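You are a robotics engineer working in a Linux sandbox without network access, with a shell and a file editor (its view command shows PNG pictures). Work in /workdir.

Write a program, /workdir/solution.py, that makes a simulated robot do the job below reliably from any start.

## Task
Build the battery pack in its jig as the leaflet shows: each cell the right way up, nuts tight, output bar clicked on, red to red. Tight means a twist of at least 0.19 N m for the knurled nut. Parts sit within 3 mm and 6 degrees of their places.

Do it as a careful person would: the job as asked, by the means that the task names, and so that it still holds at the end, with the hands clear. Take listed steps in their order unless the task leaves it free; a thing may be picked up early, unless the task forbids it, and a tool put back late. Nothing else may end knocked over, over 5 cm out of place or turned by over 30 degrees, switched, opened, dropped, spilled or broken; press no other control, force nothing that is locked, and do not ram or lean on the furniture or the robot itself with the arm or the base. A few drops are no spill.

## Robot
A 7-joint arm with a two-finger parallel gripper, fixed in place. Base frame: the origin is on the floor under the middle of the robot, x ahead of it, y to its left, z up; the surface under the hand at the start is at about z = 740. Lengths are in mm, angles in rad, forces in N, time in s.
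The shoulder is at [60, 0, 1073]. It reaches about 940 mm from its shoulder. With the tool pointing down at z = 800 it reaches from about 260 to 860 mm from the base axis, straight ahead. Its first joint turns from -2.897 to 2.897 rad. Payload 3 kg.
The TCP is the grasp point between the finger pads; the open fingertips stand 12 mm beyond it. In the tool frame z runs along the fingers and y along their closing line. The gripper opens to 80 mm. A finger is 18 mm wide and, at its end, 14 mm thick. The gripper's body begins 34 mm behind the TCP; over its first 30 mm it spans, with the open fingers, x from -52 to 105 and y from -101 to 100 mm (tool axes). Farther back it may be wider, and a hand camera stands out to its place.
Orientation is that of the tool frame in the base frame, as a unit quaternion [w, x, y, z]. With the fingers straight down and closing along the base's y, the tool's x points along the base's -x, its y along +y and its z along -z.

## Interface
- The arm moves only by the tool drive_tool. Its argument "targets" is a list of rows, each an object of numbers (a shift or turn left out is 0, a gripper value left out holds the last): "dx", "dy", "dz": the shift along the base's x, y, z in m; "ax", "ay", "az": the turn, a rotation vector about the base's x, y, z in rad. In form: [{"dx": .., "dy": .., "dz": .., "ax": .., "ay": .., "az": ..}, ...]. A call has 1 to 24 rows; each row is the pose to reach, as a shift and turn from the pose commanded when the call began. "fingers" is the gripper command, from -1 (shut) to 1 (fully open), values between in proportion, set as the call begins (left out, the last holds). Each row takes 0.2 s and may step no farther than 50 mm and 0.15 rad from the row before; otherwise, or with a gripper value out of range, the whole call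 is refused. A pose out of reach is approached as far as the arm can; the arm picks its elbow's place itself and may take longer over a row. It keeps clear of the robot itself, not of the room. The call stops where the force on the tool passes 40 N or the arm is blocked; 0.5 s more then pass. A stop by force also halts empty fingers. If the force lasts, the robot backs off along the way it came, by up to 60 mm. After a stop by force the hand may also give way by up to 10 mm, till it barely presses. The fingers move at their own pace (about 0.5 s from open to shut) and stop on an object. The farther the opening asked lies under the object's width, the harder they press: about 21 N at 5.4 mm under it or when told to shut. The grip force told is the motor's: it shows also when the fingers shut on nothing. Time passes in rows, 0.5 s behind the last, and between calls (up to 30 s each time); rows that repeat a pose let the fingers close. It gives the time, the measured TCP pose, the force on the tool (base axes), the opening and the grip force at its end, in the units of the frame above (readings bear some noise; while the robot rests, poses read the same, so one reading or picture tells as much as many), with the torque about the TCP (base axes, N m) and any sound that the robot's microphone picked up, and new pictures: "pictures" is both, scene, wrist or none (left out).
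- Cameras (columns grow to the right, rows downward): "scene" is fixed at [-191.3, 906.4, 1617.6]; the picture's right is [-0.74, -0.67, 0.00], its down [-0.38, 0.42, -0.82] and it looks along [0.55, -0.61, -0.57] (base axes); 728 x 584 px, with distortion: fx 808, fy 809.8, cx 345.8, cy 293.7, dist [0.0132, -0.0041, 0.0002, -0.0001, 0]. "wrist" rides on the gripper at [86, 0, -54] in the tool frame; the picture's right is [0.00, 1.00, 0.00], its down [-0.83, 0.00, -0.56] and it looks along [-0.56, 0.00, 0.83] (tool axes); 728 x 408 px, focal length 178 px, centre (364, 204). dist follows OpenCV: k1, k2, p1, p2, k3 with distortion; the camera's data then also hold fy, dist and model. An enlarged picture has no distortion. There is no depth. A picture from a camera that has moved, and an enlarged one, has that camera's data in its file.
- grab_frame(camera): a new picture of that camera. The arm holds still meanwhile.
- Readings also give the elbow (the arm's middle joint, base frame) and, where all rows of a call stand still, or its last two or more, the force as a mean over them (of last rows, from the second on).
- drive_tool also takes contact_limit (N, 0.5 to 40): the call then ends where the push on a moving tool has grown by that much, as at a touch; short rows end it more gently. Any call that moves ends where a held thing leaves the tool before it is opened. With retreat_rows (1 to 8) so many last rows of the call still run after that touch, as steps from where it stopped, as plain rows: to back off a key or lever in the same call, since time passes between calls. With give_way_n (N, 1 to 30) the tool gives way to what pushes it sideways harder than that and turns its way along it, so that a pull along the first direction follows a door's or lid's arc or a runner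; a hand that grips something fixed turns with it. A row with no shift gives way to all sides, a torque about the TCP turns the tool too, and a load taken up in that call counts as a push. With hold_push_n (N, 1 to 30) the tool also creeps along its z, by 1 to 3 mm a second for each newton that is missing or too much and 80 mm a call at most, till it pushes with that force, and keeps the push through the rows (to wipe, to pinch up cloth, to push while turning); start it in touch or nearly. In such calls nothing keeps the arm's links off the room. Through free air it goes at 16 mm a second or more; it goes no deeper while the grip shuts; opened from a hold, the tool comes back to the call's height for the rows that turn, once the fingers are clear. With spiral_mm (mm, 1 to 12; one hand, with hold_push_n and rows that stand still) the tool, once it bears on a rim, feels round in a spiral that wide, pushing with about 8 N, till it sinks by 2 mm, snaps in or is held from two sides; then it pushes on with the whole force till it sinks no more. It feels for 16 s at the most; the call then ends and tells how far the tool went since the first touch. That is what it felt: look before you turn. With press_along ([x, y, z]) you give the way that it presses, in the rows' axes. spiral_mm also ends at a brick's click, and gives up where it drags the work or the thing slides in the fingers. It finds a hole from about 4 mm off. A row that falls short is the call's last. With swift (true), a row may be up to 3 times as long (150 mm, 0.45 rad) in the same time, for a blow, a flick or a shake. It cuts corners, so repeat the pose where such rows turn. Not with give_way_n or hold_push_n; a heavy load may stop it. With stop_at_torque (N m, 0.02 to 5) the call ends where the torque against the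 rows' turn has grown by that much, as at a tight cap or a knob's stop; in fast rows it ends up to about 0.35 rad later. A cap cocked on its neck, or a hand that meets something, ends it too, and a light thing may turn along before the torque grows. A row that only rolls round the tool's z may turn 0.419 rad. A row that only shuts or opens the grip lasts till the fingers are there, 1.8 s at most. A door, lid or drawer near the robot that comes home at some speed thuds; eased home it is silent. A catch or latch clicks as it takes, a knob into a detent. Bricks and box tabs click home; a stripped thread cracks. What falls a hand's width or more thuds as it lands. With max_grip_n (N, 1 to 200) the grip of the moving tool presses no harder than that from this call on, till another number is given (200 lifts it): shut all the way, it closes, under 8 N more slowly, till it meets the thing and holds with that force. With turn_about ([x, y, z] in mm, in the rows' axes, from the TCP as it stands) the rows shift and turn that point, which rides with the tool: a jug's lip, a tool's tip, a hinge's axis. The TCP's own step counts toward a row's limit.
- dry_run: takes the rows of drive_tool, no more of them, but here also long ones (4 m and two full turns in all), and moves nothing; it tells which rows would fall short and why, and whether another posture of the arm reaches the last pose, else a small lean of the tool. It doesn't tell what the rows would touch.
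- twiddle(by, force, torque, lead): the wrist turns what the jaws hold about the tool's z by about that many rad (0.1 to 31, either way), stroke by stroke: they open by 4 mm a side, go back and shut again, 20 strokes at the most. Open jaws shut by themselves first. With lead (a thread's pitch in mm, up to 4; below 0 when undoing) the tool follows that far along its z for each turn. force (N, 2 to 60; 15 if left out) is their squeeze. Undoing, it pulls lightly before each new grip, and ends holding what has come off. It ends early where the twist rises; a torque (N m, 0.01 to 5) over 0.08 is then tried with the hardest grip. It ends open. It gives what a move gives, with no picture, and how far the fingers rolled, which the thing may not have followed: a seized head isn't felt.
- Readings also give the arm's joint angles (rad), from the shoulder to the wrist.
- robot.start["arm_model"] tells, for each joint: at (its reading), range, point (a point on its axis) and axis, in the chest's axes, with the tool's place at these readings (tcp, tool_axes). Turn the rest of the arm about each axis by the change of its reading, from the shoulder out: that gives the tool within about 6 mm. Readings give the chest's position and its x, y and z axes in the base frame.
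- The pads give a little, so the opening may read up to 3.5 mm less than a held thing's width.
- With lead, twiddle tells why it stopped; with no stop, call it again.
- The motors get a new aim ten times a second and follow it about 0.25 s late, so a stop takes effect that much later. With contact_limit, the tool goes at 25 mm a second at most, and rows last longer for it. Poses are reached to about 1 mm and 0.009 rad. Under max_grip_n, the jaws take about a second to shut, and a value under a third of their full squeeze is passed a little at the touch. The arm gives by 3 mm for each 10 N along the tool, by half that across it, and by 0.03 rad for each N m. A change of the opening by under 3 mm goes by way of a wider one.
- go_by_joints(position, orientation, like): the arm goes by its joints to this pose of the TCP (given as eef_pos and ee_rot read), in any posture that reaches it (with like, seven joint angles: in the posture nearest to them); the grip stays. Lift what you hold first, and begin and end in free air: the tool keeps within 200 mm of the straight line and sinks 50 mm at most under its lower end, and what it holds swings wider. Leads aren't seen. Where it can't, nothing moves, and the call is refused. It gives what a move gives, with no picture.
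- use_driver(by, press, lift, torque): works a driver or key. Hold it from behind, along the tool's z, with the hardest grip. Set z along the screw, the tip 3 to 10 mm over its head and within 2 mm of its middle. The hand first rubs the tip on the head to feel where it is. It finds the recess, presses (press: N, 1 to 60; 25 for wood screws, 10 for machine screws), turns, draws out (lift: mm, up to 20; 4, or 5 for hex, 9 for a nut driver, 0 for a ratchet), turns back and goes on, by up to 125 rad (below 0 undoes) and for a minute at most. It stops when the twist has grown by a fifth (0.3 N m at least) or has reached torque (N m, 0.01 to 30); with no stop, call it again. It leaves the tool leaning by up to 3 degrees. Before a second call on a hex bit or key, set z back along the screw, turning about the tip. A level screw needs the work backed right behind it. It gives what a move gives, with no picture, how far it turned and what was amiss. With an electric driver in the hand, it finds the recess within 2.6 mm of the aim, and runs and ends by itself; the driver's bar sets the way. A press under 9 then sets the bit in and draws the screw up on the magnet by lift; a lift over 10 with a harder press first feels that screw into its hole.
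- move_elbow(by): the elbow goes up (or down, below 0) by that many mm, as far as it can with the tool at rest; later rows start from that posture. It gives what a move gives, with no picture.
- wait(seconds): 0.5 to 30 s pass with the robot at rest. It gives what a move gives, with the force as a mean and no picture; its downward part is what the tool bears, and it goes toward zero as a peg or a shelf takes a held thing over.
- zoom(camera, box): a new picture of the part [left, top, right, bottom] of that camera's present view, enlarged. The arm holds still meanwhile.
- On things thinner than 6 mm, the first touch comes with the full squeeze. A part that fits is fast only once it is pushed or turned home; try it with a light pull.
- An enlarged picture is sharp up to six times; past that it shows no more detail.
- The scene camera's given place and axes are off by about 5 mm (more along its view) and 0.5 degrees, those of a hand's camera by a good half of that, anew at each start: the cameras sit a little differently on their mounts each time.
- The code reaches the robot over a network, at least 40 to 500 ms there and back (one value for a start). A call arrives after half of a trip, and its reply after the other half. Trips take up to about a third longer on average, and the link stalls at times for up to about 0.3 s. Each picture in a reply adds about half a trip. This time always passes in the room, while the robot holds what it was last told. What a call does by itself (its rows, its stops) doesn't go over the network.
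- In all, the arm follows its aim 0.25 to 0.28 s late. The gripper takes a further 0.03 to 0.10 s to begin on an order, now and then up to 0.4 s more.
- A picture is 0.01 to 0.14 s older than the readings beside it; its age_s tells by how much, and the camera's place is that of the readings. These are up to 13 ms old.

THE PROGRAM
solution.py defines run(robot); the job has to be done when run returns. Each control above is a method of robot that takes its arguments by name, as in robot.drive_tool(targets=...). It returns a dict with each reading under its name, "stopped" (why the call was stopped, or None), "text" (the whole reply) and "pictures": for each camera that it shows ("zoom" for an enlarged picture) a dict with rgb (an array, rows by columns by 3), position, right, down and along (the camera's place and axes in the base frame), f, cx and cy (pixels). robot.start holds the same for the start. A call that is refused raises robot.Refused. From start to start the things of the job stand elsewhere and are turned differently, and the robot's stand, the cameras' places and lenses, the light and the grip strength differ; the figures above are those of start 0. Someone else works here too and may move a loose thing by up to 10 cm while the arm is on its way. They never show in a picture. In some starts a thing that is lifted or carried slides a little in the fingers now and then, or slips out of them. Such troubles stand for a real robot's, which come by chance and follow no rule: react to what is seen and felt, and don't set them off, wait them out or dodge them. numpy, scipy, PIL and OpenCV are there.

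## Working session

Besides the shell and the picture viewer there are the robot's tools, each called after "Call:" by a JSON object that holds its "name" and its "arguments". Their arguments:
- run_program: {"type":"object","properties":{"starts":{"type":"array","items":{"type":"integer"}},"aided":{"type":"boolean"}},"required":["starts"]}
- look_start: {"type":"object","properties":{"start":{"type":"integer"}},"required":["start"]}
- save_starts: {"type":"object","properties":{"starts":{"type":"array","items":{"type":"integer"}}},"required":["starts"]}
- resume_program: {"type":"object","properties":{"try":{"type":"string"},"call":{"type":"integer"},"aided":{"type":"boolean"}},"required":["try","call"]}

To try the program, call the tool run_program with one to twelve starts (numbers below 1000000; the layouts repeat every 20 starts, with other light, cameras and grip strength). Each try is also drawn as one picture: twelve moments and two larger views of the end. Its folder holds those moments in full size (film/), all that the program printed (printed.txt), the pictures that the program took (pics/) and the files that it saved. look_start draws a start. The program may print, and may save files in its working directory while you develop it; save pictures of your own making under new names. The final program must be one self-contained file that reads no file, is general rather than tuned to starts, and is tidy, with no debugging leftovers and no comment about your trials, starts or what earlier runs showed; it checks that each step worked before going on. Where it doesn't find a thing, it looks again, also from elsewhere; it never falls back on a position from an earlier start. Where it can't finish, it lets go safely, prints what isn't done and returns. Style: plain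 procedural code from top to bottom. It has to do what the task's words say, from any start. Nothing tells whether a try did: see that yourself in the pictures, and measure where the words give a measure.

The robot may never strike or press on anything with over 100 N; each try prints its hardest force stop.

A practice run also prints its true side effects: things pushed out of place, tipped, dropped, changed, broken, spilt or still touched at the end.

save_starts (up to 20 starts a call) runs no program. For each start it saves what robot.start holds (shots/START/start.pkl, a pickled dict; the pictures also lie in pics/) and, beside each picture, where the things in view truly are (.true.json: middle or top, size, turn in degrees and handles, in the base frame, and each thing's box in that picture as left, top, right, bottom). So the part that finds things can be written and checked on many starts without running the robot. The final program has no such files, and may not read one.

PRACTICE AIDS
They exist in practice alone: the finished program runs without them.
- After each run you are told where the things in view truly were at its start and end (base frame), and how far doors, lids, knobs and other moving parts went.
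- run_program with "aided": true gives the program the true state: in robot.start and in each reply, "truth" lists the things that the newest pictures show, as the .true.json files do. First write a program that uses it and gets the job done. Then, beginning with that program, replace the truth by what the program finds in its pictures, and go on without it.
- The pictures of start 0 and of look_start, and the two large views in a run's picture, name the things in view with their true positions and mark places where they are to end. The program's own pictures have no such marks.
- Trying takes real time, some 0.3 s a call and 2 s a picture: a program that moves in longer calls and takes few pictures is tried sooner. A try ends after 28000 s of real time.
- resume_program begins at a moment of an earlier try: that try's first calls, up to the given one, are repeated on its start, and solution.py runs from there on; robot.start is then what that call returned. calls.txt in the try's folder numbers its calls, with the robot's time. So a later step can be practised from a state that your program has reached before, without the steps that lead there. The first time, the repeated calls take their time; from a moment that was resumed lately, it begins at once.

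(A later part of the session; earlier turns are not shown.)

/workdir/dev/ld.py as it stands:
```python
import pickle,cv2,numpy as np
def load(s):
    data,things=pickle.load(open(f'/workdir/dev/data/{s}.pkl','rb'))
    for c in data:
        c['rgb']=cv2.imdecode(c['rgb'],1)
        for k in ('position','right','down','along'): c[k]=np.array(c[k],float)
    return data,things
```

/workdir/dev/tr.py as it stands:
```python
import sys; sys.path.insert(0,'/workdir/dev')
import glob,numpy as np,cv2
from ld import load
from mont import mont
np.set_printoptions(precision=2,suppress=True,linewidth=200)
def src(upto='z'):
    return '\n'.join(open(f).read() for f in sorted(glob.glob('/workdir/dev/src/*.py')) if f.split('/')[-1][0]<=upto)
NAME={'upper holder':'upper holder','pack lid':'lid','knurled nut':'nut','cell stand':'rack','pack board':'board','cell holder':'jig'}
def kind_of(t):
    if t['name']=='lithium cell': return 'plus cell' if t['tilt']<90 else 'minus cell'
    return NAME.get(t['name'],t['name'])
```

Call:
{"name": "run_program", "arguments": {"starts": [0,1,2,3,4,5], "aided": true}}

```text
start 0: the program ran to its end; ended at 1704 s after 562 calls; force stops 0; side effects: none; picture: runs/019_start0/film.png
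truly, at the start (base frame, mm): lithium cell middle [608.0, 538.0, 775.0], turned 73.0 degrees; lithium cell middle [549.0, 345.0, 780.0], turned -89.0 degrees; lithium cell middle [492.0, 392.0, 780.0], turned -89.0 degrees; lithium cell middle [547.0, 439.0, 780.0], turned -89.0 degrees; lithium cell middle [493.0, 298.0, 780.0], turned -89.0 degrees; lithium cell middle [548.0, 392.0, 780.0], turned -89.0 degrees; lithium cell middle [493.0, 345.0, 780.0], turned -89.0 degrees; lithium cell middle [549.0, 298.0, 780.0], turned -89.0 degrees; upper holder middle [734.0, 342.0, 749.0], turned -79.0 degrees; red bus bar middle [465.0, -223.0, 753.0], turned -58.0 degrees; blue bus bar middle [460.0, -35.0, 753.0], turned -131.0 degrees; black bus bar middle [592.0, -176.0, 759.0], turned -81.0 degrees; pack lid middle [727.0, -155.0, 756.0], turned -81.0 degrees; knurled nut middle [666.0, -215.0, 753.0], turned -81.0 degrees; knurled nut middle [629.0, -308.0, 751.0], turned 20.0 degrees; output bar middle [650.0, -114.0, 760.0], turned -81.0 degrees
truly, at the end (base frame, mm): lithium cell middle [641.0, 160.0, 785.0], turned -124.0 degrees; lithium cell middle [599.0, 80.0, 785.0], turned -102.0 degrees; lithium cell middle [600.0, 160.0, 785.0], turned -109.0 degrees; lithium cell middle [599.0, 107.0, 785.0], turned -98.0 degrees; lithium cell middle [599.0, 134.0, 785.0], turned -91.0 degrees; upper holder middle [620.0, 120.0, 815.0], turned -90.0 degrees; pack lid middle [620.0, 119.0, 829.0], turned -91.0 degrees; knurled nut middle [619.0, 38.0, 839.0], turned -79.0 degrees; knurled nut middle [621.0, 202.0, 839.0], turned 114.0 degrees; output bar middle [620.0, 120.0, 847.0], turned -90.0 degrees; cell holder middle [620.0, 120.0, 796.0], turned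 -91.0 degrees; cell stand middle [521.0, 368.0, 749.0], turned -89.0 degrees; leaflet middle [950.0, 144.0, 873.0], turned -92.0 degrees; pack board middle [659.0, -171.0, 747.0], turned -81.0 degrees
The battery pack is built.
calls 562 pictures 109 clock 1704 real 2602 cpu 31 {'drive_tool': 762, 'go_by_joints': 1, 'zoom': 126, 'twiddle': 1680}

start 1: the program ran to its end; ended at 966 s after 463 calls; force stops 0; side effects: none; picture: runs/019_start1/film.png
truly, at the start (base frame, mm): lithium cell middle [525.0, 381.0, 775.0], turned 167.0 degrees; lithium cell middle [707.0, 315.0, 780.0], turned -87.0 degrees; lithium cell middle [649.0, 359.0, 780.0], turned -87.0 degrees; lithium cell middle [703.0, 409.0, 780.0], turned -87.0 degrees; lithium cell middle [582.0, 110.0, 775.0], turned 140.0 degrees; lithium cell middle [705.0, 362.0, 780.0], turned -87.0 degrees; lithium cell middle [651.0, 312.0, 780.0], turned -87.0 degrees; lithium cell middle [710.0, 268.0, 780.0], turned -87.0 degrees; upper holder middle [822.0, 149.0, 749.0], turned -104.0 degrees; red bus bar middle [670.0, -291.0, 759.0], turned -89.0 degrees; blue bus bar middle [477.0, 8.0, 753.0], turned -143.0 degrees; black bus bar middle [669.0, -226.0, 759.0], turned -89.0 degrees; pack lid middle [806.0, -222.0, 756.0], turned -89.0 degrees; knurled nut middle [688.0, -337.0, 753.0], turned 58.0 degrees; knurled nut middle [800.0, -359.0, 751.0], turned 169.0 degrees; output bar middle [737.0, -157.0, 760.0], turned 93.0 degrees
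truly, at the end (base frame, mm): lithium cell middle [692.0, 57.0, 785.0], turned 142.0 degrees; lithium cell middle [691.0, 111.0, 785.0], turned -98.0 degrees; lithium cell middle [649.0, 30.0, 785.0], turned -90.0 degrees; lithium cell middle [691.0, 29.0, 785.0], turned -105.0 degrees; lithium cell middle [650.0, 110.0, 785.0], turned 143.0 degrees; lithium cell middle [649.0, 57.0, 785.0], turned -72.0 degrees; lithium cell middle [692.0, 83.0, 785.0], turned 127.0 degrees; lithium cell middle [650.0, 84.0, 785.0], turned -79.0 degrees; upper holder middle [671.0, 70.0, 815.0], turned -90.0 degrees; red bus bar middle [670.0, -291.0, 759.0], turned -89.0 degrees; blue bus bar middle [477.0, 8.0, 753.0], turned -143.0 degrees; black bus bar middle [668.0, -224.0, 759.0], turned -118.0 degrees; pack lid middle [806.0, -222.0, 756.0], turned -89.0 degrees; knurled nut middle [688.0, -337.0, 753.0], turned 58.0 degrees; knurled nut middle [800.0, -359.0, 751.0], turned 169.0 degrees; output bar middle [737.0, -157.0, 760.0], turned 93.0 degrees
Trying again: no plus cell is to be seen.
Trying again: no plus cell is to be seen.
Trying again: the minus cell is not in the fingers.
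Trying again: no minus cell is to be seen.
Trying again: the black bus bar is not in the fingers.
Trying again: no black bus bar is to be seen.
Trying again: something is in the way at the black bus bar.
Trying again: no black bus bar is to be seen.
Trying again: no black bus bar is to be seen.
Trying again: no black bus bar is to be seen.
Trying again: no black bus bar is to be seen.
Trying again: no black bus bar is to be seen.
Stopped: the black bus bar could not be put in. Not done: the bus bars, the lid, the nuts, the output bar.
calls 463 pictures 131 clock 966 real 932 cpu 125 {'drive_tool': 639, 'go_by_joints': 17, 'zoom': 143}

start 2: the program ran to its end; ended at 623 s after 314 calls; force stops 0; side effects: pack bridge is still touched; picture: runs/019_start2/film.png
truly, at the start (base frame, mm): lithium cell middle [617.0, 459.0, 775.0], turned -32.0 degrees; lithium cell middle [648.0, 302.0, 780.0], turned -90.0 degrees; lithium cell middle [592.0, 349.0, 780.0], turned -90.0 degrees; lithium cell middle [648.0, 396.0, 780.0], turned -90.0 degrees; lithium cell middle [528.0, 139.0, 775.0], turned -46.0 degrees; lithium cell middle [648.0, 349.0, 780.0], turned -90.0 degrees; lithium cell middle [592.0, 302.0, 780.0], turned -90.0 degrees; lithium cell middle [648.0, 255.0, 780.0], turned -90.0 degrees; upper holder middle [837.0, 371.0, 749.0], turned -4.0 degrees; red bus bar middle [552.0, -317.0, 757.0], turned -104.0 degrees; blue bus bar middle [576.0, -94.0, 759.0], turned 3.0 degrees; black bus bar middle [532.0, -201.0, 759.0], turned 73.0 degrees; pack lid middle [718.0, -203.0, 756.0], turned -99.0 degrees; knurled nut middle [641.0, -242.0, 753.0], turned -99.0 degrees; knurled nut middle [819.0, -256.0, 747.0], turned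 17.0 degrees; output bar middle [658.0, -140.0, 760.0], turned -99.0 degrees
truly, at the end (base frame, mm): lithium cell middle [641.0, 110.0, 785.0], turned -118.0 degrees; lithium cell middle [598.0, 29.0, 785.0], turned -110.0 degrees; lithium cell middle [600.0, 110.0, 785.0], turned -49.0 degrees; lithium cell middle [599.0, 57.0, 785.0], turned -61.0 degrees; lithium cell middle [599.0, 83.0, 785.0], turned -70.0 degrees; upper holder middle [620.0, 70.0, 815.0], turned 89.0 degrees; red bus bar middle [552.0, -317.0, 757.0], turned -104.0 degrees; blue bus bar middle [622.0, 67.0, 887.0], turned -90.0 degrees; black bus bar middle [619.0, 30.0, 833.0], turned 89.0 degrees; pack lid middle [718.0, -203.0, 756.0], turned -99.0 degrees; knurled nut middle [641.0, -242.0, 753.0], turned -99.0 degrees; knurled nut middle [819.0, -256.0, 747.0], turned 17.0 degrees; output bar middle [658.0, -140.0, 760.0], turned -99.0 degrees; cell holder middle [620.0, 70.0, 796.0], turned -91.0 degrees; cell stand middle [620.0, 324.0, 749.0], turned -90.0 degrees; pack board middle [649.0, -197.0, 747.0], turned -99.0 degrees
Trying again: the blue bus bar does not sit well in the fingers.
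Trying again: there is no place to put the blue bus bar down.
Trying again: there is no place to put the blue bus bar down.
Trying again: there is no place to put the blue bus bar down.
Trying again: there is no place to put the blue bus bar down.
Trying again: there is no place to put the blue bus bar down.
Trying again: there is no place to put the blue bus bar down.
Trying again: there is no place to put the blue bus bar down.
Stopped: the blue bus bar could not be put in. Not done: the bus bars, the lid, the nuts, the output bar.
The hand could not be cleared: there is no place to put the blue bus bar down.
calls 314 pictures 70 clock 622 real 598 cpu 30 {'drive_tool': 486, 'go_by_joints': 1, 'zoom': 78}

start 3: the program ran to its end; ended at 27 s after 16 calls; force stops 0; side effects: none; picture: runs/019_start3/film.png
truly, at the start (base frame, mm): lithium cell middle [642.0, 546.0, 780.0], turned -90.0 degrees; lithium cell middle [698.0, 452.0, 780.0], turned -90.0 degrees; lithium cell middle [642.0, 499.0, 780.0], turned -90.0 degrees; lithium cell middle [698.0, 546.0, 780.0], turned -90.0 degrees; lithium cell middle [569.0, 278.0, 775.0], turned 132.0 degrees; lithium cell middle [776.0, 443.0, 775.0], turned 124.0 degrees; lithium cell middle [642.0, 452.0, 780.0], turned -90.0 degrees; lithium cell middle [698.0, 405.0, 780.0], turned -90.0 degrees; upper holder middle [639.0, 661.0, 749.0], turned 18.0 degrees; red bus bar middle [624.0, -127.0, 759.0], turned 152.0 degrees; blue bus bar middle [652.0, 67.0, 759.0], turned -139.0 degrees; black bus bar middle [665.0, -34.0, 759.0], turned -93.0 degrees; pack lid middle [802.0, -42.0, 756.0], turned -93.0 degrees; knurled nut middle [729.0, -123.0, 753.0], turned 138.0 degrees; knurled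 nut middle [735.0, -221.0, 747.0], turned -36.0 degrees; output bar middle [735.0, 15.0, 760.0], turned -93.0 degrees
truly, at the end (base frame, mm): lithium cell middle [642.0, 546.0, 780.0], turned -90.0 degrees; lithium cell middle [698.0, 452.0, 780.0], turned -90.0 degrees; lithium cell middle [642.0, 499.0, 780.0], turned -90.0 degrees; lithium cell middle [698.0, 546.0, 780.0], turned -90.0 degrees; lithium cell middle [569.0, 278.0, 775.0], turned 132.0 degrees; lithium cell middle [776.0, 443.0, 775.0], turned 124.0 degrees; lithium cell middle [642.0, 452.0, 780.0], turned -90.0 degrees; lithium cell middle [698.0, 405.0, 780.0], turned -90.0 degrees; upper holder middle [639.0, 661.0, 749.0], turned 18.0 degrees; red bus bar middle [624.0, -127.0, 759.0], turned 152.0 degrees; blue bus bar middle [652.0, 67.0, 759.0], turned -139.0 degrees; black bus bar middle [665.0, -34.0, 759.0], turned -93.0 degrees; pack lid middle [802.0, -42.0, 756.0], turned -93.0 degrees; knurled nut middle [729.0, -123.0, 753.0], turned 138.0 degrees; knurled nut middle [735.0, -221.0, 747.0], turned -36.0 degrees; output bar middle [735.0, 15.0, 760.0], turned -93.0 degrees
Stopped: the arm did not get there: out of reach. Not done: the cells, the upper holder, the bus bars, the lid, the nuts, the output bar.
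The hand could not be cleared: the arm did not get there: out of reach.
calls 16 pictures 6 clock 27 real 28 cpu 4 {'drive_tool': 13, 'go_by_joints': 2, 'zoom': 7}

start 4: the program ran to its end; ended at 394 s after 200 calls; force stops 0; side effects: none; picture: runs/019_start4/film.png
truly, at the start (base frame, mm): lithium cell middle [430.0, 462.0, 775.0], turned -56.0 degrees; lithium cell middle [661.0, 352.0, 780.0], turned -92.0 degrees; lithium cell middle [607.0, 400.0, 780.0], turned -92.0 degrees; lithium cell middle [664.0, 446.0, 780.0], turned -92.0 degrees; lithium cell middle [547.0, 166.0, 775.0], turned -50.0 degrees; lithium cell middle [663.0, 399.0, 780.0], turned -92.0 degrees; lithium cell middle [605.0, 353.0, 780.0], turned -92.0 degrees; lithium cell middle [659.0, 305.0, 780.0], turned -92.0 degrees; upper holder middle [758.0, 251.0, 749.0], turned -89.0 degrees; red bus bar middle [468.0, -162.0, 753.0], turned 23.0 degrees; blue bus bar middle [441.0, -14.0, 753.0], turned 103.0 degrees; black bus bar middle [634.0, -194.0, 759.0], turned -100.0 degrees; pack lid middle [764.0, -176.0, 756.0], turned -90.0 degrees; knurled nut middle [694.0, -226.0, 753.0], turned -90.0 degrees; knurled nut middle [672.0, -270.0, 753.0], turned -69.0 degrees; output bar middle [694.0, -123.0, 760.0], turned -90.0 degrees
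truly, at the end (base frame, mm): lithium cell middle [430.0, 462.0, 775.0], turned -56.0 degrees; lithium cell middle [641.0, 161.0, 785.0], turned -137.0 degrees; lithium cell middle [607.0, 400.0, 780.0], turned -92.0 degrees; lithium cell middle [664.0, 446.0, 780.0], turned -92.0 degrees; lithium cell middle [599.0, 161.0, 785.0], turned -69.0 degrees; lithium cell middle [663.0, 399.0, 780.0], turned -92.0 degrees; lithium cell middle [605.0, 353.0, 780.0], turned -92.0 degrees; lithium cell middle [659.0, 305.0, 780.0], turned -92.0 degrees; upper holder middle [758.0, 251.0, 749.0], turned -89.0 degrees; red bus bar middle [468.0, -162.0, 753.0], turned 23.0 degrees; blue bus bar middle [441.0, -14.0, 753.0], turned 103.0 degrees; black bus bar middle [634.0, -194.0, 759.0], turned -100.0 degrees; pack lid middle [764.0, -176.0, 756.0], turned -90.0 degrees; knurled nut middle [694.0, -226.0, 753.0], turned -90.0 degrees; knurled nut middle [672.0, -270.0, 753.0], turned -69.0 degrees; output bar middle [694.0, -123.0, 760.0], turned -90.0 degrees
Trying again: the minus cell is not where it was seen.
Trying again: the minus cell is not where it was seen.
Trying again: no minus cell is to be seen.
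Trying again: the minus cell is not where it was seen.
Trying again: the minus cell is not where it was seen.
Trying again: the minus cell is not where it was seen.
Trying again: the minus cell is not where it was seen.
Trying again: no minus cell is to be seen.
Stopped: the minus cell could not be put in. Not done: the cells, the upper holder, the bus bars, the lid, the nuts, the output bar.
calls 200 pictures 75 clock 394 real 421 cpu 99 {'drive_tool': 223, 'go_by_joints': 9, 'zoom': 81}

start 5: the program ran to its end; ended at 1314 s after 520 calls; force stops 0; side effects: none; picture: runs/019_start5/film.png
truly, at the start (base frame, mm): lithium cell middle [466.0, 386.0, 775.0], turned -120.0 degrees; lithium cell middle [633.0, 346.0, 780.0], turned -90.0 degrees; lithium cell middle [578.0, 393.0, 780.0], turned -90.0 degrees; lithium cell middle [634.0, 440.0, 780.0], turned -90.0 degrees; lithium cell middle [444.0, 265.0, 775.0], turned -119.0 degrees; lithium cell middle [634.0, 393.0, 780.0], turned -90.0 degrees; lithium cell middle [577.0, 346.0, 780.0], turned -90.0 degrees; lithium cell middle [633.0, 299.0, 780.0], turned -90.0 degrees; upper holder middle [734.0, 383.0, 749.0], turned 73.0 degrees; red bus bar middle [548.0, -222.0, 757.0], turned 86.0 degrees; blue bus bar middle [608.0, -63.0, 759.0], turned 177.0 degrees; black bus bar middle [497.0, -135.0, 753.0], turned -44.0 degrees; pack lid middle [763.0, -159.0, 756.0], turned -97.0 degrees; knurled nut middle [687.0, -200.0, 753.0], turned -97.0 degrees; knurled nut middle [647.0, -249.0, 753.0], turned -100.0 degrees; output bar middle [695.0, -51.0, 760.0], turned -110.0 degrees
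truly, at the end (base frame, mm): lithium cell middle [598.0, 79.0, 785.0], turned -99.0 degrees; lithium cell middle [599.0, 161.0, 785.0], turned -139.0 degrees; lithium cell middle [598.0, 106.0, 785.0], turned -95.0 degrees; lithium cell middle [599.0, 134.0, 785.0], turned -73.0 degrees; upper holder middle [619.0, 120.0, 815.0], turned 89.0 degrees; pack lid middle [620.0, 120.0, 829.0], turned -91.0 degrees; knurled nut middle [619.0, 38.0, 839.0], turned -85.0 degrees; knurled nut middle [621.0, 202.0, 839.0], turned -173.0 degrees; output bar middle [620.0, 120.0, 847.0], turned -90.0 degrees; cell holder middle [620.0, 120.0, 796.0], turned -91.0 degrees; cell stand middle [605.0, 370.0, 749.0], turned -90.0 degrees; leaflet middle [955.0, 192.0, 873.0], turned -87.0 degrees; pack board middle [693.0, -156.0, 747.0], turned -97.0 degrees
Trying again: the arm did not get there: out of reach.
Trying again: the nut has been moved.
The battery pack is built.
calls 520 pictures 114 clock 1314 real 1870 cpu 40 {'drive_tool': 802, 'go_by_joints': 5, 'zoom': 129, 'twiddle': 885}
```

View /workdir/runs/019_start5/film.png

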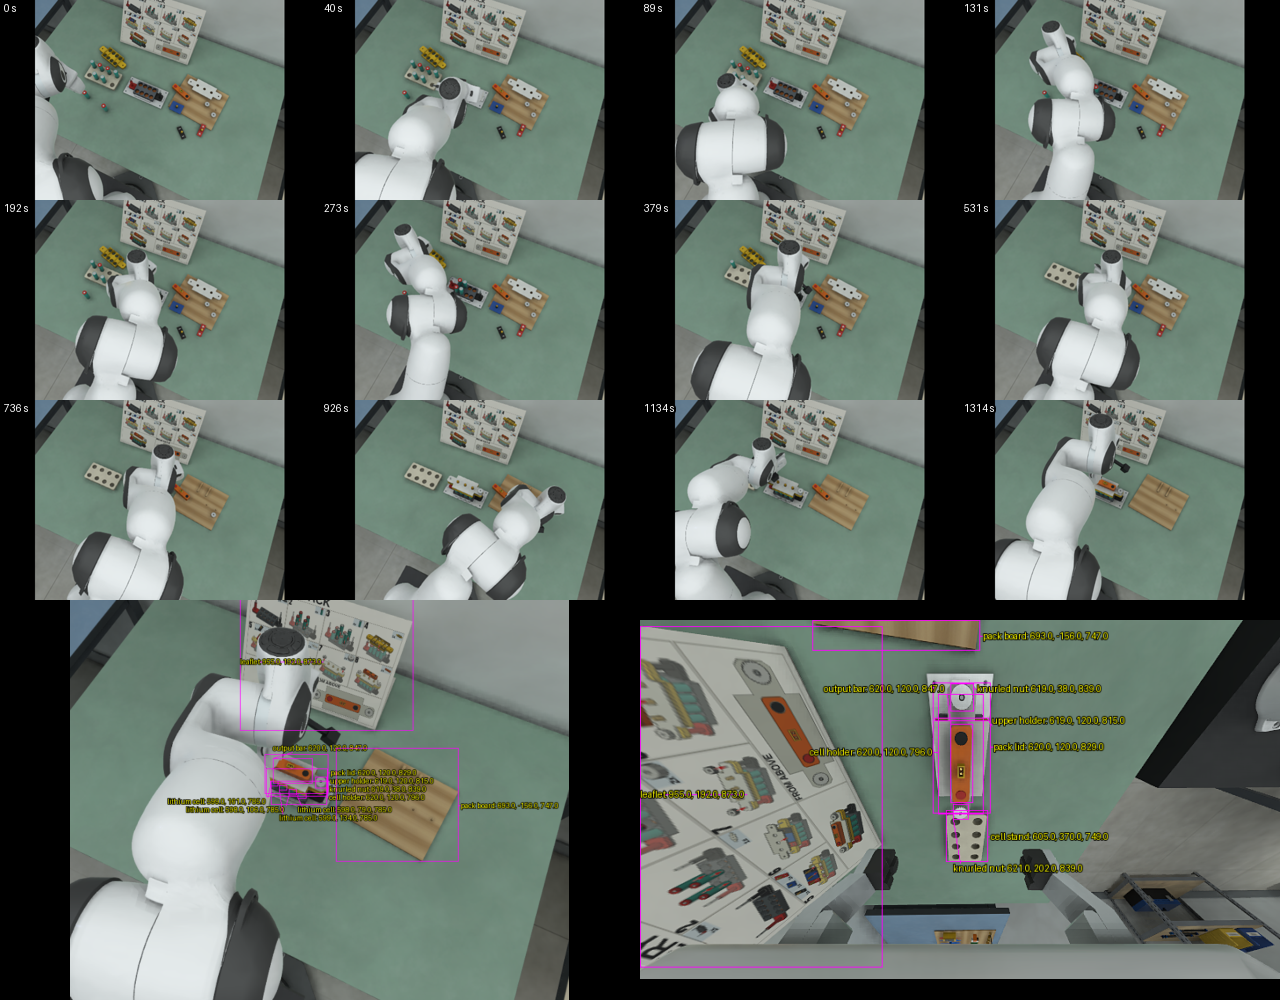

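```bash
cd /workdir; grep -h "calibrate ->" runs/019_*/log.txt | cut -c1-150; for s in 0 5; do grep -E "twidd|measure_nut ->" runs/019_start$s/log.txt | grep -v "\] twiddle" | sed "s/'force': 15, 'torque': 0.3, 'lead': 1//" | cut -c1-230; echo; done; tail -5 runs/019_start3/log.txt | cut -c1-330
```

```text
[25 50s] calibrate -> mount [-2.15 -1.6  -0.59] [-3.   -1.16 -2.53] jig [620.8 119.9 740. ] tilt 0.1 yaw 90.0  (22.1s)
[25 55s] calibrate -> mount [ 3.57  1.9  -3.88] [ 0.9 -2.5  7.2] jig [669.3  69.9 739.8] tilt 0.0 yaw 89.6  (22.8s)
[25 51s] calibrate -> mount [-0.55 -5.04  2.67] [ 1.88 -6.37 18.52] jig [620.7  69.7 740.1] tilt 0.1 yaw 89.0  (22.3s)
[25 47s] calibrate -> mount [-1.72 -1.36  2.39] [-4.62  4.33 -6.8 ] jig [619.3 120.5 740. ] tilt 0.0 yaw 90.3  (22.3s)
[25 52s] calibrate -> mount [ 0.26 -1.15  3.26] [2.93 0.96 2.16] jig [619.6 120.4 739.9] tilt 0.0 yaw 89.8  (23.3s)
[402 728s] measure_nut -> 5.69 (0.9s)
[412 802s]     . twidd 0 {'by': 31.0, } [619.7, 37.5, 849.6] F [0.4, 0.7, -0.5] gap 38.2 fingers rolled: 18.85|strokes: 7
[413 802s] measure_nut -> 3.50 (1.7s)
[420 870s]     . twidd 0 {'by': 18.818220671090067, } [618.8, 38.3, 845.8] F [0.3, -0.1, 0.1] gap 38.2 fingers rolled: 15.359|strokes: 6
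[421 870s] measure_nut -> 1.12 (1.8s)
[428 904s]     . twidd 0 {'by': 3.8722126884328665, } [619.3, 38.6, 844.7] F [0.1, 0.4, -0.1] gap 38.6 fingers rolled: 3.875|strokes: 3
[429 904s] measure_nut -> -0.16 (1.1s)
[464 1026s]     . twidd 0 {'by': 31.0, } [619.9, 202.4, 848.2] F [0.8, 0.4, -0.6] gap 37.7 fingers rolled: 18.85|strokes: 7
[465 1026s] measure_nut -> 3.13 (2.2s)
[472 1102s]     . twidd 0 {'by': 31.0, } [619.8, 201.8, 845.2] F [-0.3, 0.3, 0.1] gap 37.7 fingers rolled: 18.5|strokes: 7
[473 1102s] measure_nut -> -0.05 (1.7s)
[480 1175s]     . twidd 0 {'by': 31.0, } [620.9, 202.5, 847.8] F [-0.4, 0.1, -1.0] gap 39.3 fingers rolled: 15.359|strokes: 6
[481 1175s] measure_nut -> -0.16 (1.9s)
[488 1230s]     . twidd 0 {'by': 31.0, } [621.2, 202.3, 848.0] F [-1.0, 0.2, 0.8] gap 38.5 fingers rolled: 7.069|strokes: 5|stopped: it turns too hard, or the strokes slip, at about 0.28 N m
[489 1230s] measure_nut -> 0.04 (1.3s)
[497 1290s]     . twidd 0 {'by': 31.0, } [618.8, 38.7, 847.5] F [0.3, 0.5, 0.0] gap 38.4 fingers rolled: 8.988|strokes: 6|stopped: the twist at the wrist rose to the torque asked for
[498 1290s] measure_nut -> -0.78 (1.1s)
[508 1371s]     . twidd 0 {'by': 31.0, } [620.9, 202.1, 847.6] F [-0.5, 0.2, -0.1] gap 38.7 fingers rolled: 17.628|strokes: 7
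[509 1371s] measure_nut -> -0.35 (1.8s)
[516 1445s]     . twidd 0 {'by': 31.0, } [620.0, 201.8, 846.3] F [0.6, 0.2, 0.6] gap 38.7 fingers rolled: 15.359|strokes: 6
[517 1445s] measure_nut -> -0.31 (2.0s)
[524 1518s]     . twidd 0 {'by': 31.0, } [620.7, 202.3, 847.8] F [-0.1, -0.1, -0.2] gap 38.7 fingers rolled: 15.359|strokes: 6
[525 1518s] measure_nut -> -0.23 (1.2s)
[532 1590s]     . twidd 0 {'by': 31.0, } [620.4, 202.3, 846.3] F [0.0, -0.3, -0.4] gap 38.7 fingers rolled: 15.359|strokes: 6
[533 1590s] measure_nut -> -0.03 (1.3s)
[540 1664s]     . twidd 0 {'by': 31.0, } [620.7, 202.6, 847.5] F [0.1, -0.2, -0.1] gap 37.8 fingers rolled: 14.172|strokes: 7|stopped: the twist at the wrist rose to the torque asked for
[541 1664s] measure_nut -> 0.29 (2.1s)

[382 735s] measure_nut -> 5.89 (1.1s)
[388 809s]     . twidd 0 {'by': 31.0, } [619.2, 37.8, 850.4] F [0.5, 0.4, -0.2] gap 38.6 fingers rolled: 18.85|strokes: 7
[389 809s] measure_nut -> 3.66 (1.7s)
[396 879s]     . twidd 0 {'by': 19.829300026845758, } [618.5, 37.8, 847.7] F [0.4, -0.2, 0.2] gap 38.5 fingers rolled: 15.359|strokes: 6
[397 879s] measure_nut -> 0.96 (1.6s)
[469 1069s]     . twidd 0 {'by': 31.0, } [619.3, 201.2, 850.2] F [-0.4, -0.4, -0.1] gap 38.5 fingers rolled: 18.675|strokes: 7
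[470 1069s] measure_nut -> 3.75 (1.9s)
[472 1134s]     . twidd 0 {'by': 31.0, } [619.7, 201.9, 848.2] F [-0.1, 0.1, -0.5] gap 38.5 fingers rolled: 16.232|strokes: 6
[473 1134s] measure_nut -> 1.11 (1.8s)
[477 1182s]     . twidd 0 {'by': 31.0, } [619.6, 201.5, 847.7] F [-0.6, 0.0, 0.1] gap 38.5 fingers rolled: 4.102|strokes: 5|stopped: the twist at the wrist rose to the torque asked for
[478 1182s] measure_nut -> -0.17 (1.4s)
[486 1233s]     . twidd 0 {'by': 31.0, } [619.1, 37.9, 847.7] F [0.3, 0.0, -0.2] gap 38.4 fingers rolled: 4.346|strokes: 6|stopped: the twist at the wrist rose to the torque asked for
[487 1233s] measure_nut -> -0.00 (2.0s)
[494 1270s]     . twidd 0 {'by': 31.0, } [620.9, 201.6, 846.1] F [-0.8, 1.3, 0.3] gap 38.8 fingers rolled: 2.304|strokes: 4|stopped: the twist at the wrist rose to the torque asked for
[495 1270s] measure_nut -> 0.26 (1.3s)

[13 20s]     . drive 10 {} [538.5, 61.9, 1081.3] F [0.3, -0.1, -0.2] gap 79.9 
[14 20s] calibrate jig
[15 26s]     . drive 14 {} [729.6, 240.2, 928.7] F [0.5, -0.1, 0.0] gap 79.9 out of reach, approached as far as the arm can: row 11 (row 11: the arm is stretched; short by 12.0 mm and 0.017 rad)
[15 26s] !! calibrate the arm did not get there: out of reach
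[16 27s]     . drive 4 {} [727.0, 238.8, 947.8] F [0.2, -0.2, 0.1] gap 79.9 out of reach, approached as far as the arm can: row 2 (row 2: the arm is stretched; short by 35.0 mm and 0.0 rad)
```

```bash
cd /workdir; L=runs/019_start1/log.txt; grep -n -E "survey \[" $L | head -20 | cut -d' ' -f13- | sed 's/moved.*\] \[\( *[0-9]\{3\}\)/[\1/' | cut -c1-150; grep -n "!!" $L | cut -c1-120; grep -B9 -m1 "!! .*minus cell is not in" $L | cut -c1-330;  grep -B9 -m1 "!! .*black bus bar is not in" $L | cut -c1-330
```

```text
leaflet 0.00 [117.5 674.5 739.8] tilt 0.0 yaw -8.6  score 0.67
leaflet 0.00 moved [0. 0. 0.] [0. 0. 0.] [ 89.4 411.8 739.8] tilt 0.0 yaw 0.1  score 0.64
leaflet 0.38 [912.4 -14.5 741.6] tilt 0.2 yaw 9.5  score 0.72
rack 0.88 [678.8 335.5 738.6] tilt 0.1 yaw 92.7  score 0.85
board 0.86 [ 733.4 -231.5  739.6] tilt 0.2 yaw 91.1  score 0.70
lid 0.82 [ 803.6 -224.9  754.3] tilt 0.2 yaw 91.4 err [-2.4 -2.9  0.8] true tilt 0 yaw -89.0 score 0.99
upper holder 0.90 [822.5 145.9 738.8] tilt 0.5 yaw 76.0 err [ 0.6 -3.1 -1.2] true tilt 0 yaw -104.0 score 0.87
output bar 0.91 [ 735.  -159.2  745.8] tilt 0.3 yaw -86.7 err [-2.1 -2.2  0.3] true tilt 0 yaw 93.0 score 0.68
blue bus bar 0.80 [475.7   8.1 742.2] tilt 0.1 yaw 36.9 err [-1.3  0.1  2.7] true tilt 0 yaw -143.0 score 0.92
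red bus bar 0.93 [ 667.4 -292.1  746.8] tilt 0.2 yaw 91.0 err [-2.6 -1.   1.3] true tilt 0 yaw -89.0 score 0.84
black bus bar 0.92 [ 666.5 -227.3  746. ] tilt 0.2 yaw 91.3 err [-2.5 -1.3  0.5] true tilt 0 yaw -89.0 score 0.81
plus cell 0.64 [581.4 108.6 738.9] tilt 0.1 yaw -3.9 err [-0.6 -1.3 -1.1] true tilt 0 yaw 140.0 score 0.82
plus cell 0.84 [706.6 360.7 742.8] tilt 0.3 yaw -0.6 err [ 1.4 -1.3 -2.2] true tilt 0 yaw -87.0 score 0.77
plus cell 0.74 [526.5 381.1 738.3] tilt 0.6 yaw -3.6 err [ 1.1  0.1 -1.7] true tilt 0 yaw 167.0 score 0.77
plus cell 0.83 [708.5 313.3 742.9] tilt 0.4 yaw -1.8 err [ 1.3 -1.6 -2.1] true tilt 0 yaw -87.0 score 0.77
minus cell 0.88 [652.7 310.8 744. ] tilt 0.2 yaw -2.4 err [ 1.5 -1.1 -1. ] true tilt 180 yaw -87.0 score 0.67
minus cell 0.86 [650.8 358.7 742.8] tilt 0.2 yaw -4.9 err [ 1.7 -0.3 -2.2] true tilt 180 yaw -87.0 score 0.66
minus cell 0.85 [705.  408.3 741.5] tilt 0.3 yaw -10.8 err [ 1.9 -0.5 -3.4] true tilt 180 yaw -87.0 score 0.64
minus cell 0.87 [710.4 265.9 743.3] tilt 0.5 yaw -12.1 err [ 0.3 -1.8 -1.6] true tilt 180 yaw -87.0 score 0.62
nut 0.89 [ 685.9 -338.7  745.8] tilt 0.1 yaw -6.9 err [-2.1 -1.7  0.3] true tilt 0 yaw 58.0 score 0.97
298:[143 310s] !! insert the minus cell is not in the fingers
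727:[356 740s] !! insert the black bus bar is not in the fingers
790:[392 816s] !! pick something is in the way at the black bus bar
851:[462 957s] !! install the black bus bar could not be put in
[139 303s]     . drive 9 {'contact_limit': 5} [649.7, 310.9, 812.7] F [-0.3, -0.7, -0.1] gap 32.9 
[140 304s]     . drive 2 {} [651.1, 312.0, 810.5] F [0.1, -0.3, -0.2] gap 32.9 
[140 304s]   settled 1 [0.7 0.  0.3] [ 0. -2. -2.]
[141 306s]     . drive 4 {'fingers': -1.0} [651.2, 311.6, 810.5] F [0.2, -0.2, 0.6] gap 20.7 
[142 308s]     . drive 7 {'contact_limit': 20} [650.4, 311.0, 835.4] F [-0.4, 0.7, -0.1] gap 20.7 
[142 308s] plan_place
[142 308s] plan_place -> [690.7  82.7 815.1] twist 112 lean 0 (0.3s)
[142 308s] insert 17 10 2
[143 310s]     . drive 15 {} [654.3, 297.4, 932.1] F [1.5, -2.8, 0.9] gap 0.1 stopped in row 7: the held thing left the tool; the commanded pose is now the measured one
[143 310s] !! insert the minus cell is not in the fingers
[352 732s]     . drive 9 {'contact_limit': 5} [668.8, -224.4, 769.0] F [0.1, 0.7, 0.9] gap 23.7 
[353 733s]     . drive 2 {} [668.0, -225.1, 768.1] F [-0.1, 0.3, 0.3] gap 23.7 
[353 733s]   settled 1 [ 0.3  0.5 -0.1] [-1.  5.  1.]
[354 735s]     . drive 4 {'fingers': -1.0} [668.0, -225.1, 768.2] F [0.1, -0.2, 0.3] gap 11.0 
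[355 737s]     . drive 7 {'contact_limit': 20} [668.6, -225.8, 794.5] F [0.4, -1.5, 0.0] gap 11.0 
[355 737s] plan_place
[355 737s] plan_place -> [669.6  29.6 841.8] twist 27 lean 0 (0.0s)
[355 737s] insert 5 6 1.5
[356 740s]     . drive 15 {} [670.1, -172.9, 899.3] F [1.7, 1.8, 1.1] gap 0.0 heard: thud|stopped in row 8: the held thing left the tool; the commanded pose is now the measured one
[356 740s] !! insert the black bus bar is not in the fingers
```

```bash
cd /workdir; L=runs/019_start1/log.txt; grep -a -n -E "survey" $L | cut -c1-140 | awk 'NR<6 || /->/'; grep -n "install\|recover" $L | cut -c1-60 | head -40 | tr '\n' ';'; sed -n 783,791p $L | cut -c1-260
```

```text
32:[25 55s] survey
33:[25 55s]   fit survey [4, 6, 8, 10, 12, 14] leaflet 0.00 moved [0. 0. 0.] [0. 0. 0.] [117.5 674.5 739.8] tilt 0.0 yaw -8.6  score 0.67
34:[25 55s] survey -> 2 (18.3s)
45:[39 92s] survey
46:[39 92s]   fit survey [29, 31, 33, 35, 37, 39] leaflet 0.00 moved [0. 0. 0.] [0. 0. 0.] [ 89.4 411.8 739.8] tilt 0.0 yaw 0.1  score 0.64
47:[39 92s] survey -> 2 (10.6s)
77:[53 124s] survey -> 20 (11.1s)
310:[157 332s] survey -> 5 (10.2s)
337:[171 364s] survey -> 20 (10.9s)
739:[370 762s] survey -> 11 (7.4s)
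760:[384 791s] survey -> 20 (8.2s)
802:[406 840s] survey -> 11 (8.2s)
814:[420 869s] survey -> 11 (8.0s)
826:[434 898s] survey -> 11 (7.5s)
838:[448 927s] survey -> 11 (7.2s)
850:[462 957s] survey -> 11 (7.2s)
35:[25 55s] install plus cell (40.5, 21, 10);36:[25 55s] recover 1;48:[39 92s] recover 2;135:[76 181s] install plus cell (40.5, -21, 10);198:[104 234s] install minus cell (13.5, 21, 10);260:[131 286s] install minus cell (13.5, -21, 10);299:[143 310s] recover 1;311:[157 332s] recover 2;397:[196 428s] install plus cell (-13.5, 21, 10);461:[225 486s] install plus cell (-13.5, -21, 10);518:[247 534s] install minus cell (-40.5, 21, 10);571:[281 596s] install minus cell (-40.5, -21, 10);635:[310 653s] install upper holder (0, 0, 66);687:[342 710s] install black bus bar (-40.5, 0, 80);728:[356 740s] recover 1;740:[370 762s] recover 2;791:[392 816s] recover 3;803:[406 840s] recover 4;815:[420 869s] recover 5;827:[434 898s] recover 6;839:[448 927s] recover 7;851:[462 957s] !! install the black bus bar could not be put;[388 807s] plan_grasp -> at [-0.  0. 22.] pitch 0 open 23.8 [ 667.8 -223.9  768.7] twist 52 lean 0 (0.0s)
[389 811s]     . drive 12 {} [668.4, -223.7, 807.0] F [0.4, 0.4, 0.4] gap 80.3 
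[389 811s]   settled 0 [ 0.6  0.2 -1.7] [-1. -2. -1.]
[390 811s]   fit pick [390] black bus bar 0.78 moved [ 0.5  0.6 -1. ] [ 0.2 -0.5 -0.4] [ 668.5 -223.4  745.7] tilt 0.8 yaw 61.4 err [0.3 0.6 0.2] true tilt 0 yaw -118.0 
[390 811s]   fit pick [386, 388, 390] black bus bar 0.73 moved [-0.2  0.2 -0.2] [ 0.3 -0.2 -0.1] [ 667.8 -223.7  746.5] tilt 0.5 yaw 61.6 err [-0.4  0.3  1. ] true tilt 0 yaw -118.0 
[391 814s]     . drive 4 {'fingers': -0.405} [668.4, -223.7, 807.2] F [0.0, -0.4, -0.3] gap 23.7 
[392 816s]     . drive 9 {'contact_limit': 5} [665.9, -225.3, 774.3] F [-0.2, 0.4, -0.6] gap 23.7 
[392 816s] !! pick something is in the way at the black bus bar
[392 816s] recover 3
```

```bash
cd /workdir; for s in 0 1 2 4 5; do echo "== $s"; grep -E "install|height|spiral|seated" runs/019_start$s/log.txt | uniq | sed -E 's/^\[[0-9]+ [0-9]+s\] +//; s/install ([a-z]+).*/\n\1/; s/seated False \[ *-?[0-9]{2,}.*//; s/seated False \[ *-?[0-9.]+ +-?[0-9]{2,}.*//; s/\. drive.*spiral/SPIRAL/' | tr '\n' ' ' | sed 's/  */ /g; s/height/h/g; s/seated/s/g' | cut -c1-1300; echo; done; grep -h -B3 "!! " runs/019_start5/log.txt | cut -c1-300
```

```text
== 0
 plus h 0.47 off [ 0.68 -0.59] s True [ 0.3 -0.2 0.6] plus h 0.55 off [0.58 0.12] s True [ 0.6 -0.2 -0.6] minus h 0.14 off [0.57 1.35] s True [ 0.1 0.4 -0.3] minus h -0.15 off [0.16 1.1 ] s True [-0.1 0.2 -0.3] plus h 0.48 off [0.47 0.1 ] s True [0.2 0. 1.2] plus h 0.22 off [0.71 0.4 ] s True [ 0.2 0.1 -0. ] minus h 0.31 off [ 0.7 -0.04] s True [-0. -0.4 1.2] minus h 0.14 off [-1.04 -0.34] s True [-0.8 -0.7 1. ] upper h 0.07 off [ 0.46 -0.26] s True [ 0.4 -0.3 0.1] black h -1.40 off [1.13 0.85] s False [ 0.8 1.1 -1.6] s True [-0.7 -0.3 0.8] blue h 0.28 off [-0.14 0.55] s False [-0.2 -0.3 2.6] s True [0.3 0.9 0.4] red h -0.35 off [0.37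 0.88] s True [ 1. 1. -0.4] lid h 0.57 off [0.09 1.19] s True [0.4 1.1 0.5] nut h 0.02 off [0.05 0.12] s True [ 0.2 0.2 -0.4] nut h -0.15 off [ 0.01 -0.05] s True [ 0.2 -0.1 -0.4] output h 0.11 off [-0.33 0.45] s True [-0.5 0.4 -0.3] 

== 1
 plus h 0.38 off [ 1.14 -0.75] s True [ 0.3 -0.2 0.3] plus h 0.27 off [0.03 0.22] s True [-0.3 0.3 0.5] minus h -0.40 off [0.87 0.68] s True [ 0.2 0.5 -0.3] minus h -0.08 off [ 1.08 -0.1 ] s True [ 0.8 -0.4 -0.6] plus h 0.47 off [-0.09 0.17] s True [-0.1 0.1 1.4] plus h -0.14 off [ 0.66 -0.06] s True [-0.1 -0.3 1.3] minus h -0.20 off [0.66 0.11] s True [-0.1 -0.3 0.6] minus h 0.27 off [0.47 0.11] s True [ 0.1 -0.3 0.1] upper h 0.06 off [ 0.72 -0.15] s True [0.5 0.2 0.2] black !! the 

== 2
 plus h 0.49 off [-0.07 -0.03] s True [ 0.1 -0.2 1.5] plus h 0.24 off [0.23 0.35] s True [ 0.3 0. -0.2] minus h -0.38 off [ 0.18 -0.26] s True [-0.2 -0.2 0.3] minus h 0.36 off [0.18 1.14] s True [-0.4 0.3 0.1] plus h -0.06 off [0.63 0.67] s True [-0. 0.8 0.7] plus h 0.16 off [ 0.62 -1.05] s False [ 1.1 -1.5 3.2] s True [ 0.5 -1.5 0.4] minus h 0.74 off [0.4 0.14] s True [-0.4 -0.2 0.4] minus h 0.35 off [ 0.11 -0. ] s True [-0.2 -0.8 0.9] upper h 0.01 off [-0.2 0.21] s True [ 0.1 0.1 -0.1] black h 0.18 off [-0.03 0.96] s True [ 0.3 0.6 -0.2] blue !! the 

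== 4
 plus h 0.09 off [-0.33 0.49] s True [-0.2 0.2 0.7] plus h 0.62 off [0.29 0.32] s True [-0.3 0.4 0.4] minus !! the 

== 5
 plus h -0.09 off [-0.14 0.49] s True [-0.3 0.5 -0.1] plus h 0.09 off [1.04 1.17] s True [ 0.4 0.7 -0.1] minus h -0.00 off [-0. -0.19] s True [-0. -0.6 0.7] minus h 0.13 off [ 0.7 -0.99] s True [-0.2 -0.8 -0. ] plus h 0.43 off [ 0.07 -0.15] s True [-0.2 -0.5 1.6] plus h -0.08 off [ 0.24 -0.1 ] s True [-0.1 -0.4 -0.1] minus h 0.03 off [-0.53 -0.6 ] s True [-0.7 -1.3 1.2] minus h 0.11 off [ 0.01 -0.53] s True [-0.9 -0.5 0.9] upper h -0.02 off [1.25 0.23] s True [0.9 0.3 0.1] black h 3.87 off [-0.27 1.08] SPIRAL_mm': 3, 'press_along': [0, 0, -1]} [618.5, 78.7, 842.0] F [2.8, 1.8, 5.2] gap 10.9 the tool went since the first touch: [-0.2, -2.7, -4.4] h -0.82 off [ 0.02 -1.47] s True [ 0.3 -1.3 -1.1] blue h 0.54 off [-0.18 -1.29] s True [-0.5 -0.8 1. ] red h -0.19 off [-0.5 -0.44] s True [ 0.2 -0. -0.8] lid h 0.41 off [0.43 0.64] s True [0.4 0.8 0.2] nut h -0.02 off [0.22 0.05] s True [-0. 0.3 -0.2] nut h -0.05 off [ 0.24 -0.1 ] s True [ 0.3 0. -0.2] output h 0.14 off [ 0.35 -0.57] s True [ 0.2 -0.4 0.2] 

[420 925s]     . drive 2 {} [645.7, -249.0, 799.9] F [-0.1, 0.4, -0.2] gap 79.8 
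[420 925s]   settled 1 [-0.6 -0.5 -1. ] [ 3. -4. -2.]
[421 925s]   fit pick [421] nut 0.00 moved [ 0. -0.  0.] [ 0.  0. -0.] [ 647.3 -248.2  746. ] tilt 3.8 yaw -22.9 err [  7.8 -60.3   0.5] true tilt 0 yaw -97.0 
[421 925s] !! pick the nut has been moved
```

```bash
cd /workdir; grep -A24 "pick blue" runs/019_start2/log.txt | grep -v "    \. " | cut -c1-220; grep -E "pin_down|!!" runs/019_start4/log.txt | grep -B2 "!!" | head -8| cut -c1-200; grep "survey \[" runs/019_start4/log.txt | head -20 | tail -11 | sed 's/.*14\] //; s/moved.*\] \[\( *[0-9]\{3\}\)/[\1/' | cut -c1-150; python3 dev/rv.py dev/m1.png 3 520 019_start2:look_in_hand:blue 019_start2:pin_down:blue 019_start5:pick:nut
```

```text
[303 598s] pick blue bus bar
[303 598s] plan_grasp blue bus bar
[303 598s] plan_grasp -> at [ 0.  0. 22.] pitch 0 open 23.8 [575.5 -92.4 773.2] twist 102 lean 5 (0.0s)
[305 606s]   settled 1 [0.2 0.6 0.2] [ 0.  3. -2.]
[306 606s]   fit pick [306] blue bus bar 0.54 moved [ 1.3  0.4 -1.7] [-0.1  0.4  0.2] [577.  -94.  749.5] tilt 5.4 yaw 1.7 err [1.  1.3 4. ] true tilt 0 yaw 3.0 
[306 606s]   fit pick [301, 303, 306] blue bus bar 0.54 moved [ 0.6 -0.2 -0.6] [-0.5 -1.1 -0.7] [576.3 -94.6 750.6] tilt 6.0 yaw 0.8 err [-0.1  0.7  5.1] true tilt 0 yaw 3.0 
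[309 612s]   settled 1 [-0.   0.5 -0.1] [-3. -9. -1.]
[311 616s] plan_place
[311 616s] plan_place -> [621.5  69.  842.2] twist -9 lean 0 (0.0s)
[311 616s] insert 5 6 1.5
[313 622s] look_in_hand
[314 622s]   fit look_in_hand [314] blue bus bar 0.49 moved [-1.3  0.9 -1. ] [ 0.  -0.7 -0.4] [620.7  67.8 876.8] tilt 1.0 yaw -92.1 err [-1.5  0.7  3.3] true tilt 6 yaw -90.0 
[314 622s]   fit look_in_hand [314] blue bus bar 0.43 moved [ 1.2  0.1 -0.9] [ 0.1  6.4 -1.1] [615.6  67.1 869.1] tilt 19.0 yaw -91.4 err [-2.  -0.2 -5.1] true tilt 6 yaw -90.0 
[314 622s]   fit look_in_hand [314] blue bus bar 0.35 moved [ 6.5 -0.5  0.1] [-0.2 -4.6  1.3] [611.6  66.9 873.1] tilt 20.8 yaw -91.2 err [-5.6 -0.4 -1.3] true tilt 6 yaw -90.0 
[314 622s] !! look_in_hand the blue bus bar does not sit well in the fingers
[314 622s] !! insert the blue bus bar does not sit well in the fingers
[185 363s]   fit pin_down [183, 185] minus cell 0.22 moved [-0.4  2.6 -0.1] [ 1.1 -1.   2.6] [605.3  86.5 762.9] tilt 42.2 yaw 9.8 err [-15.2 -84.2   3.9] true tilt 0 yaw -69.0 
[185 363s]   fit pin_down [183, 185] minus cell 0.27 moved [  0.1 -28.1 -11.2] [-24.    2.5  -4.2] [578.5  87.3 745.6] tilt 18.5 yaw 7.6 err [-28.9 -81.1  -6.2] true tilt 0 yaw -69.0 
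[199 382s] !! install the minus cell could not be put in
plus cell 0.68 [545.3 167.2 739.4] tilt 0.1 yaw -4.7 err [-1.7  1.2 -0.6] true tilt 0 yaw -50.0 score 0.80
plus cell 0.89 [658.5 353.2 744.9] tilt 0.2 yaw -0.7 err [-2.5  1.1 -0.1] true tilt 0 yaw -92.0 score 0.77
plus cell 0.88 [659.7 400.  745.3] tilt 0.3 yaw 6.1 err [-3.3  0.9  0.3] true tilt 0 yaw -92.0 score 0.73
plus cell 0.83 [427.7 462.2 741.3] tilt 0.2 yaw 2.4 err [-2.2  0.1  1.3] true tilt 0 yaw -56.0 score 0.71
minus cell 0.86 [604.  401.8 745.7] tilt 0.1 yaw -2.5 err [-3.1  1.8  0.7] true tilt 180 yaw -92.0 score 0.66
minus cell 0.86 [602.6 354.8 745.4] tilt 0.2 yaw -11.1 err [-2.3  1.8  0.5] true tilt 180 yaw -92.0 score 0.60
minus cell 0.39 [556.2 140.5 746.7] tilt 0.1 yaw 19.8 err [  9.3 -25.6   6.8] true tilt 0 yaw -50.0 score 0.54
minus cell 0.23 [553.1  73.9 748. ] tilt 0.3 yaw 11.1 err [  6.2 -92.1   8.1] true tilt 0 yaw -50.0 score 0.50
nut 0.84 [ 694.6 -224.5  744.3] tilt 0.2 yaw 5.3 err [ 0.6  1.5 -1.2] true tilt 0 yaw -90.0 score 0.98
nut 0.82 [ 671.8 -268.8  744.3] tilt 0.1 yaw -7.1 err [-0.2  1.2 -1.1] true tilt 0 yaw -69.0 score 0.97
[95 177s]   fit survey [85, 87, 89, 91, 93, 95] leaflet 0.31 [827.4 157.3 739.7] tilt 0.3 yaw 26.0  score 0.69
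```

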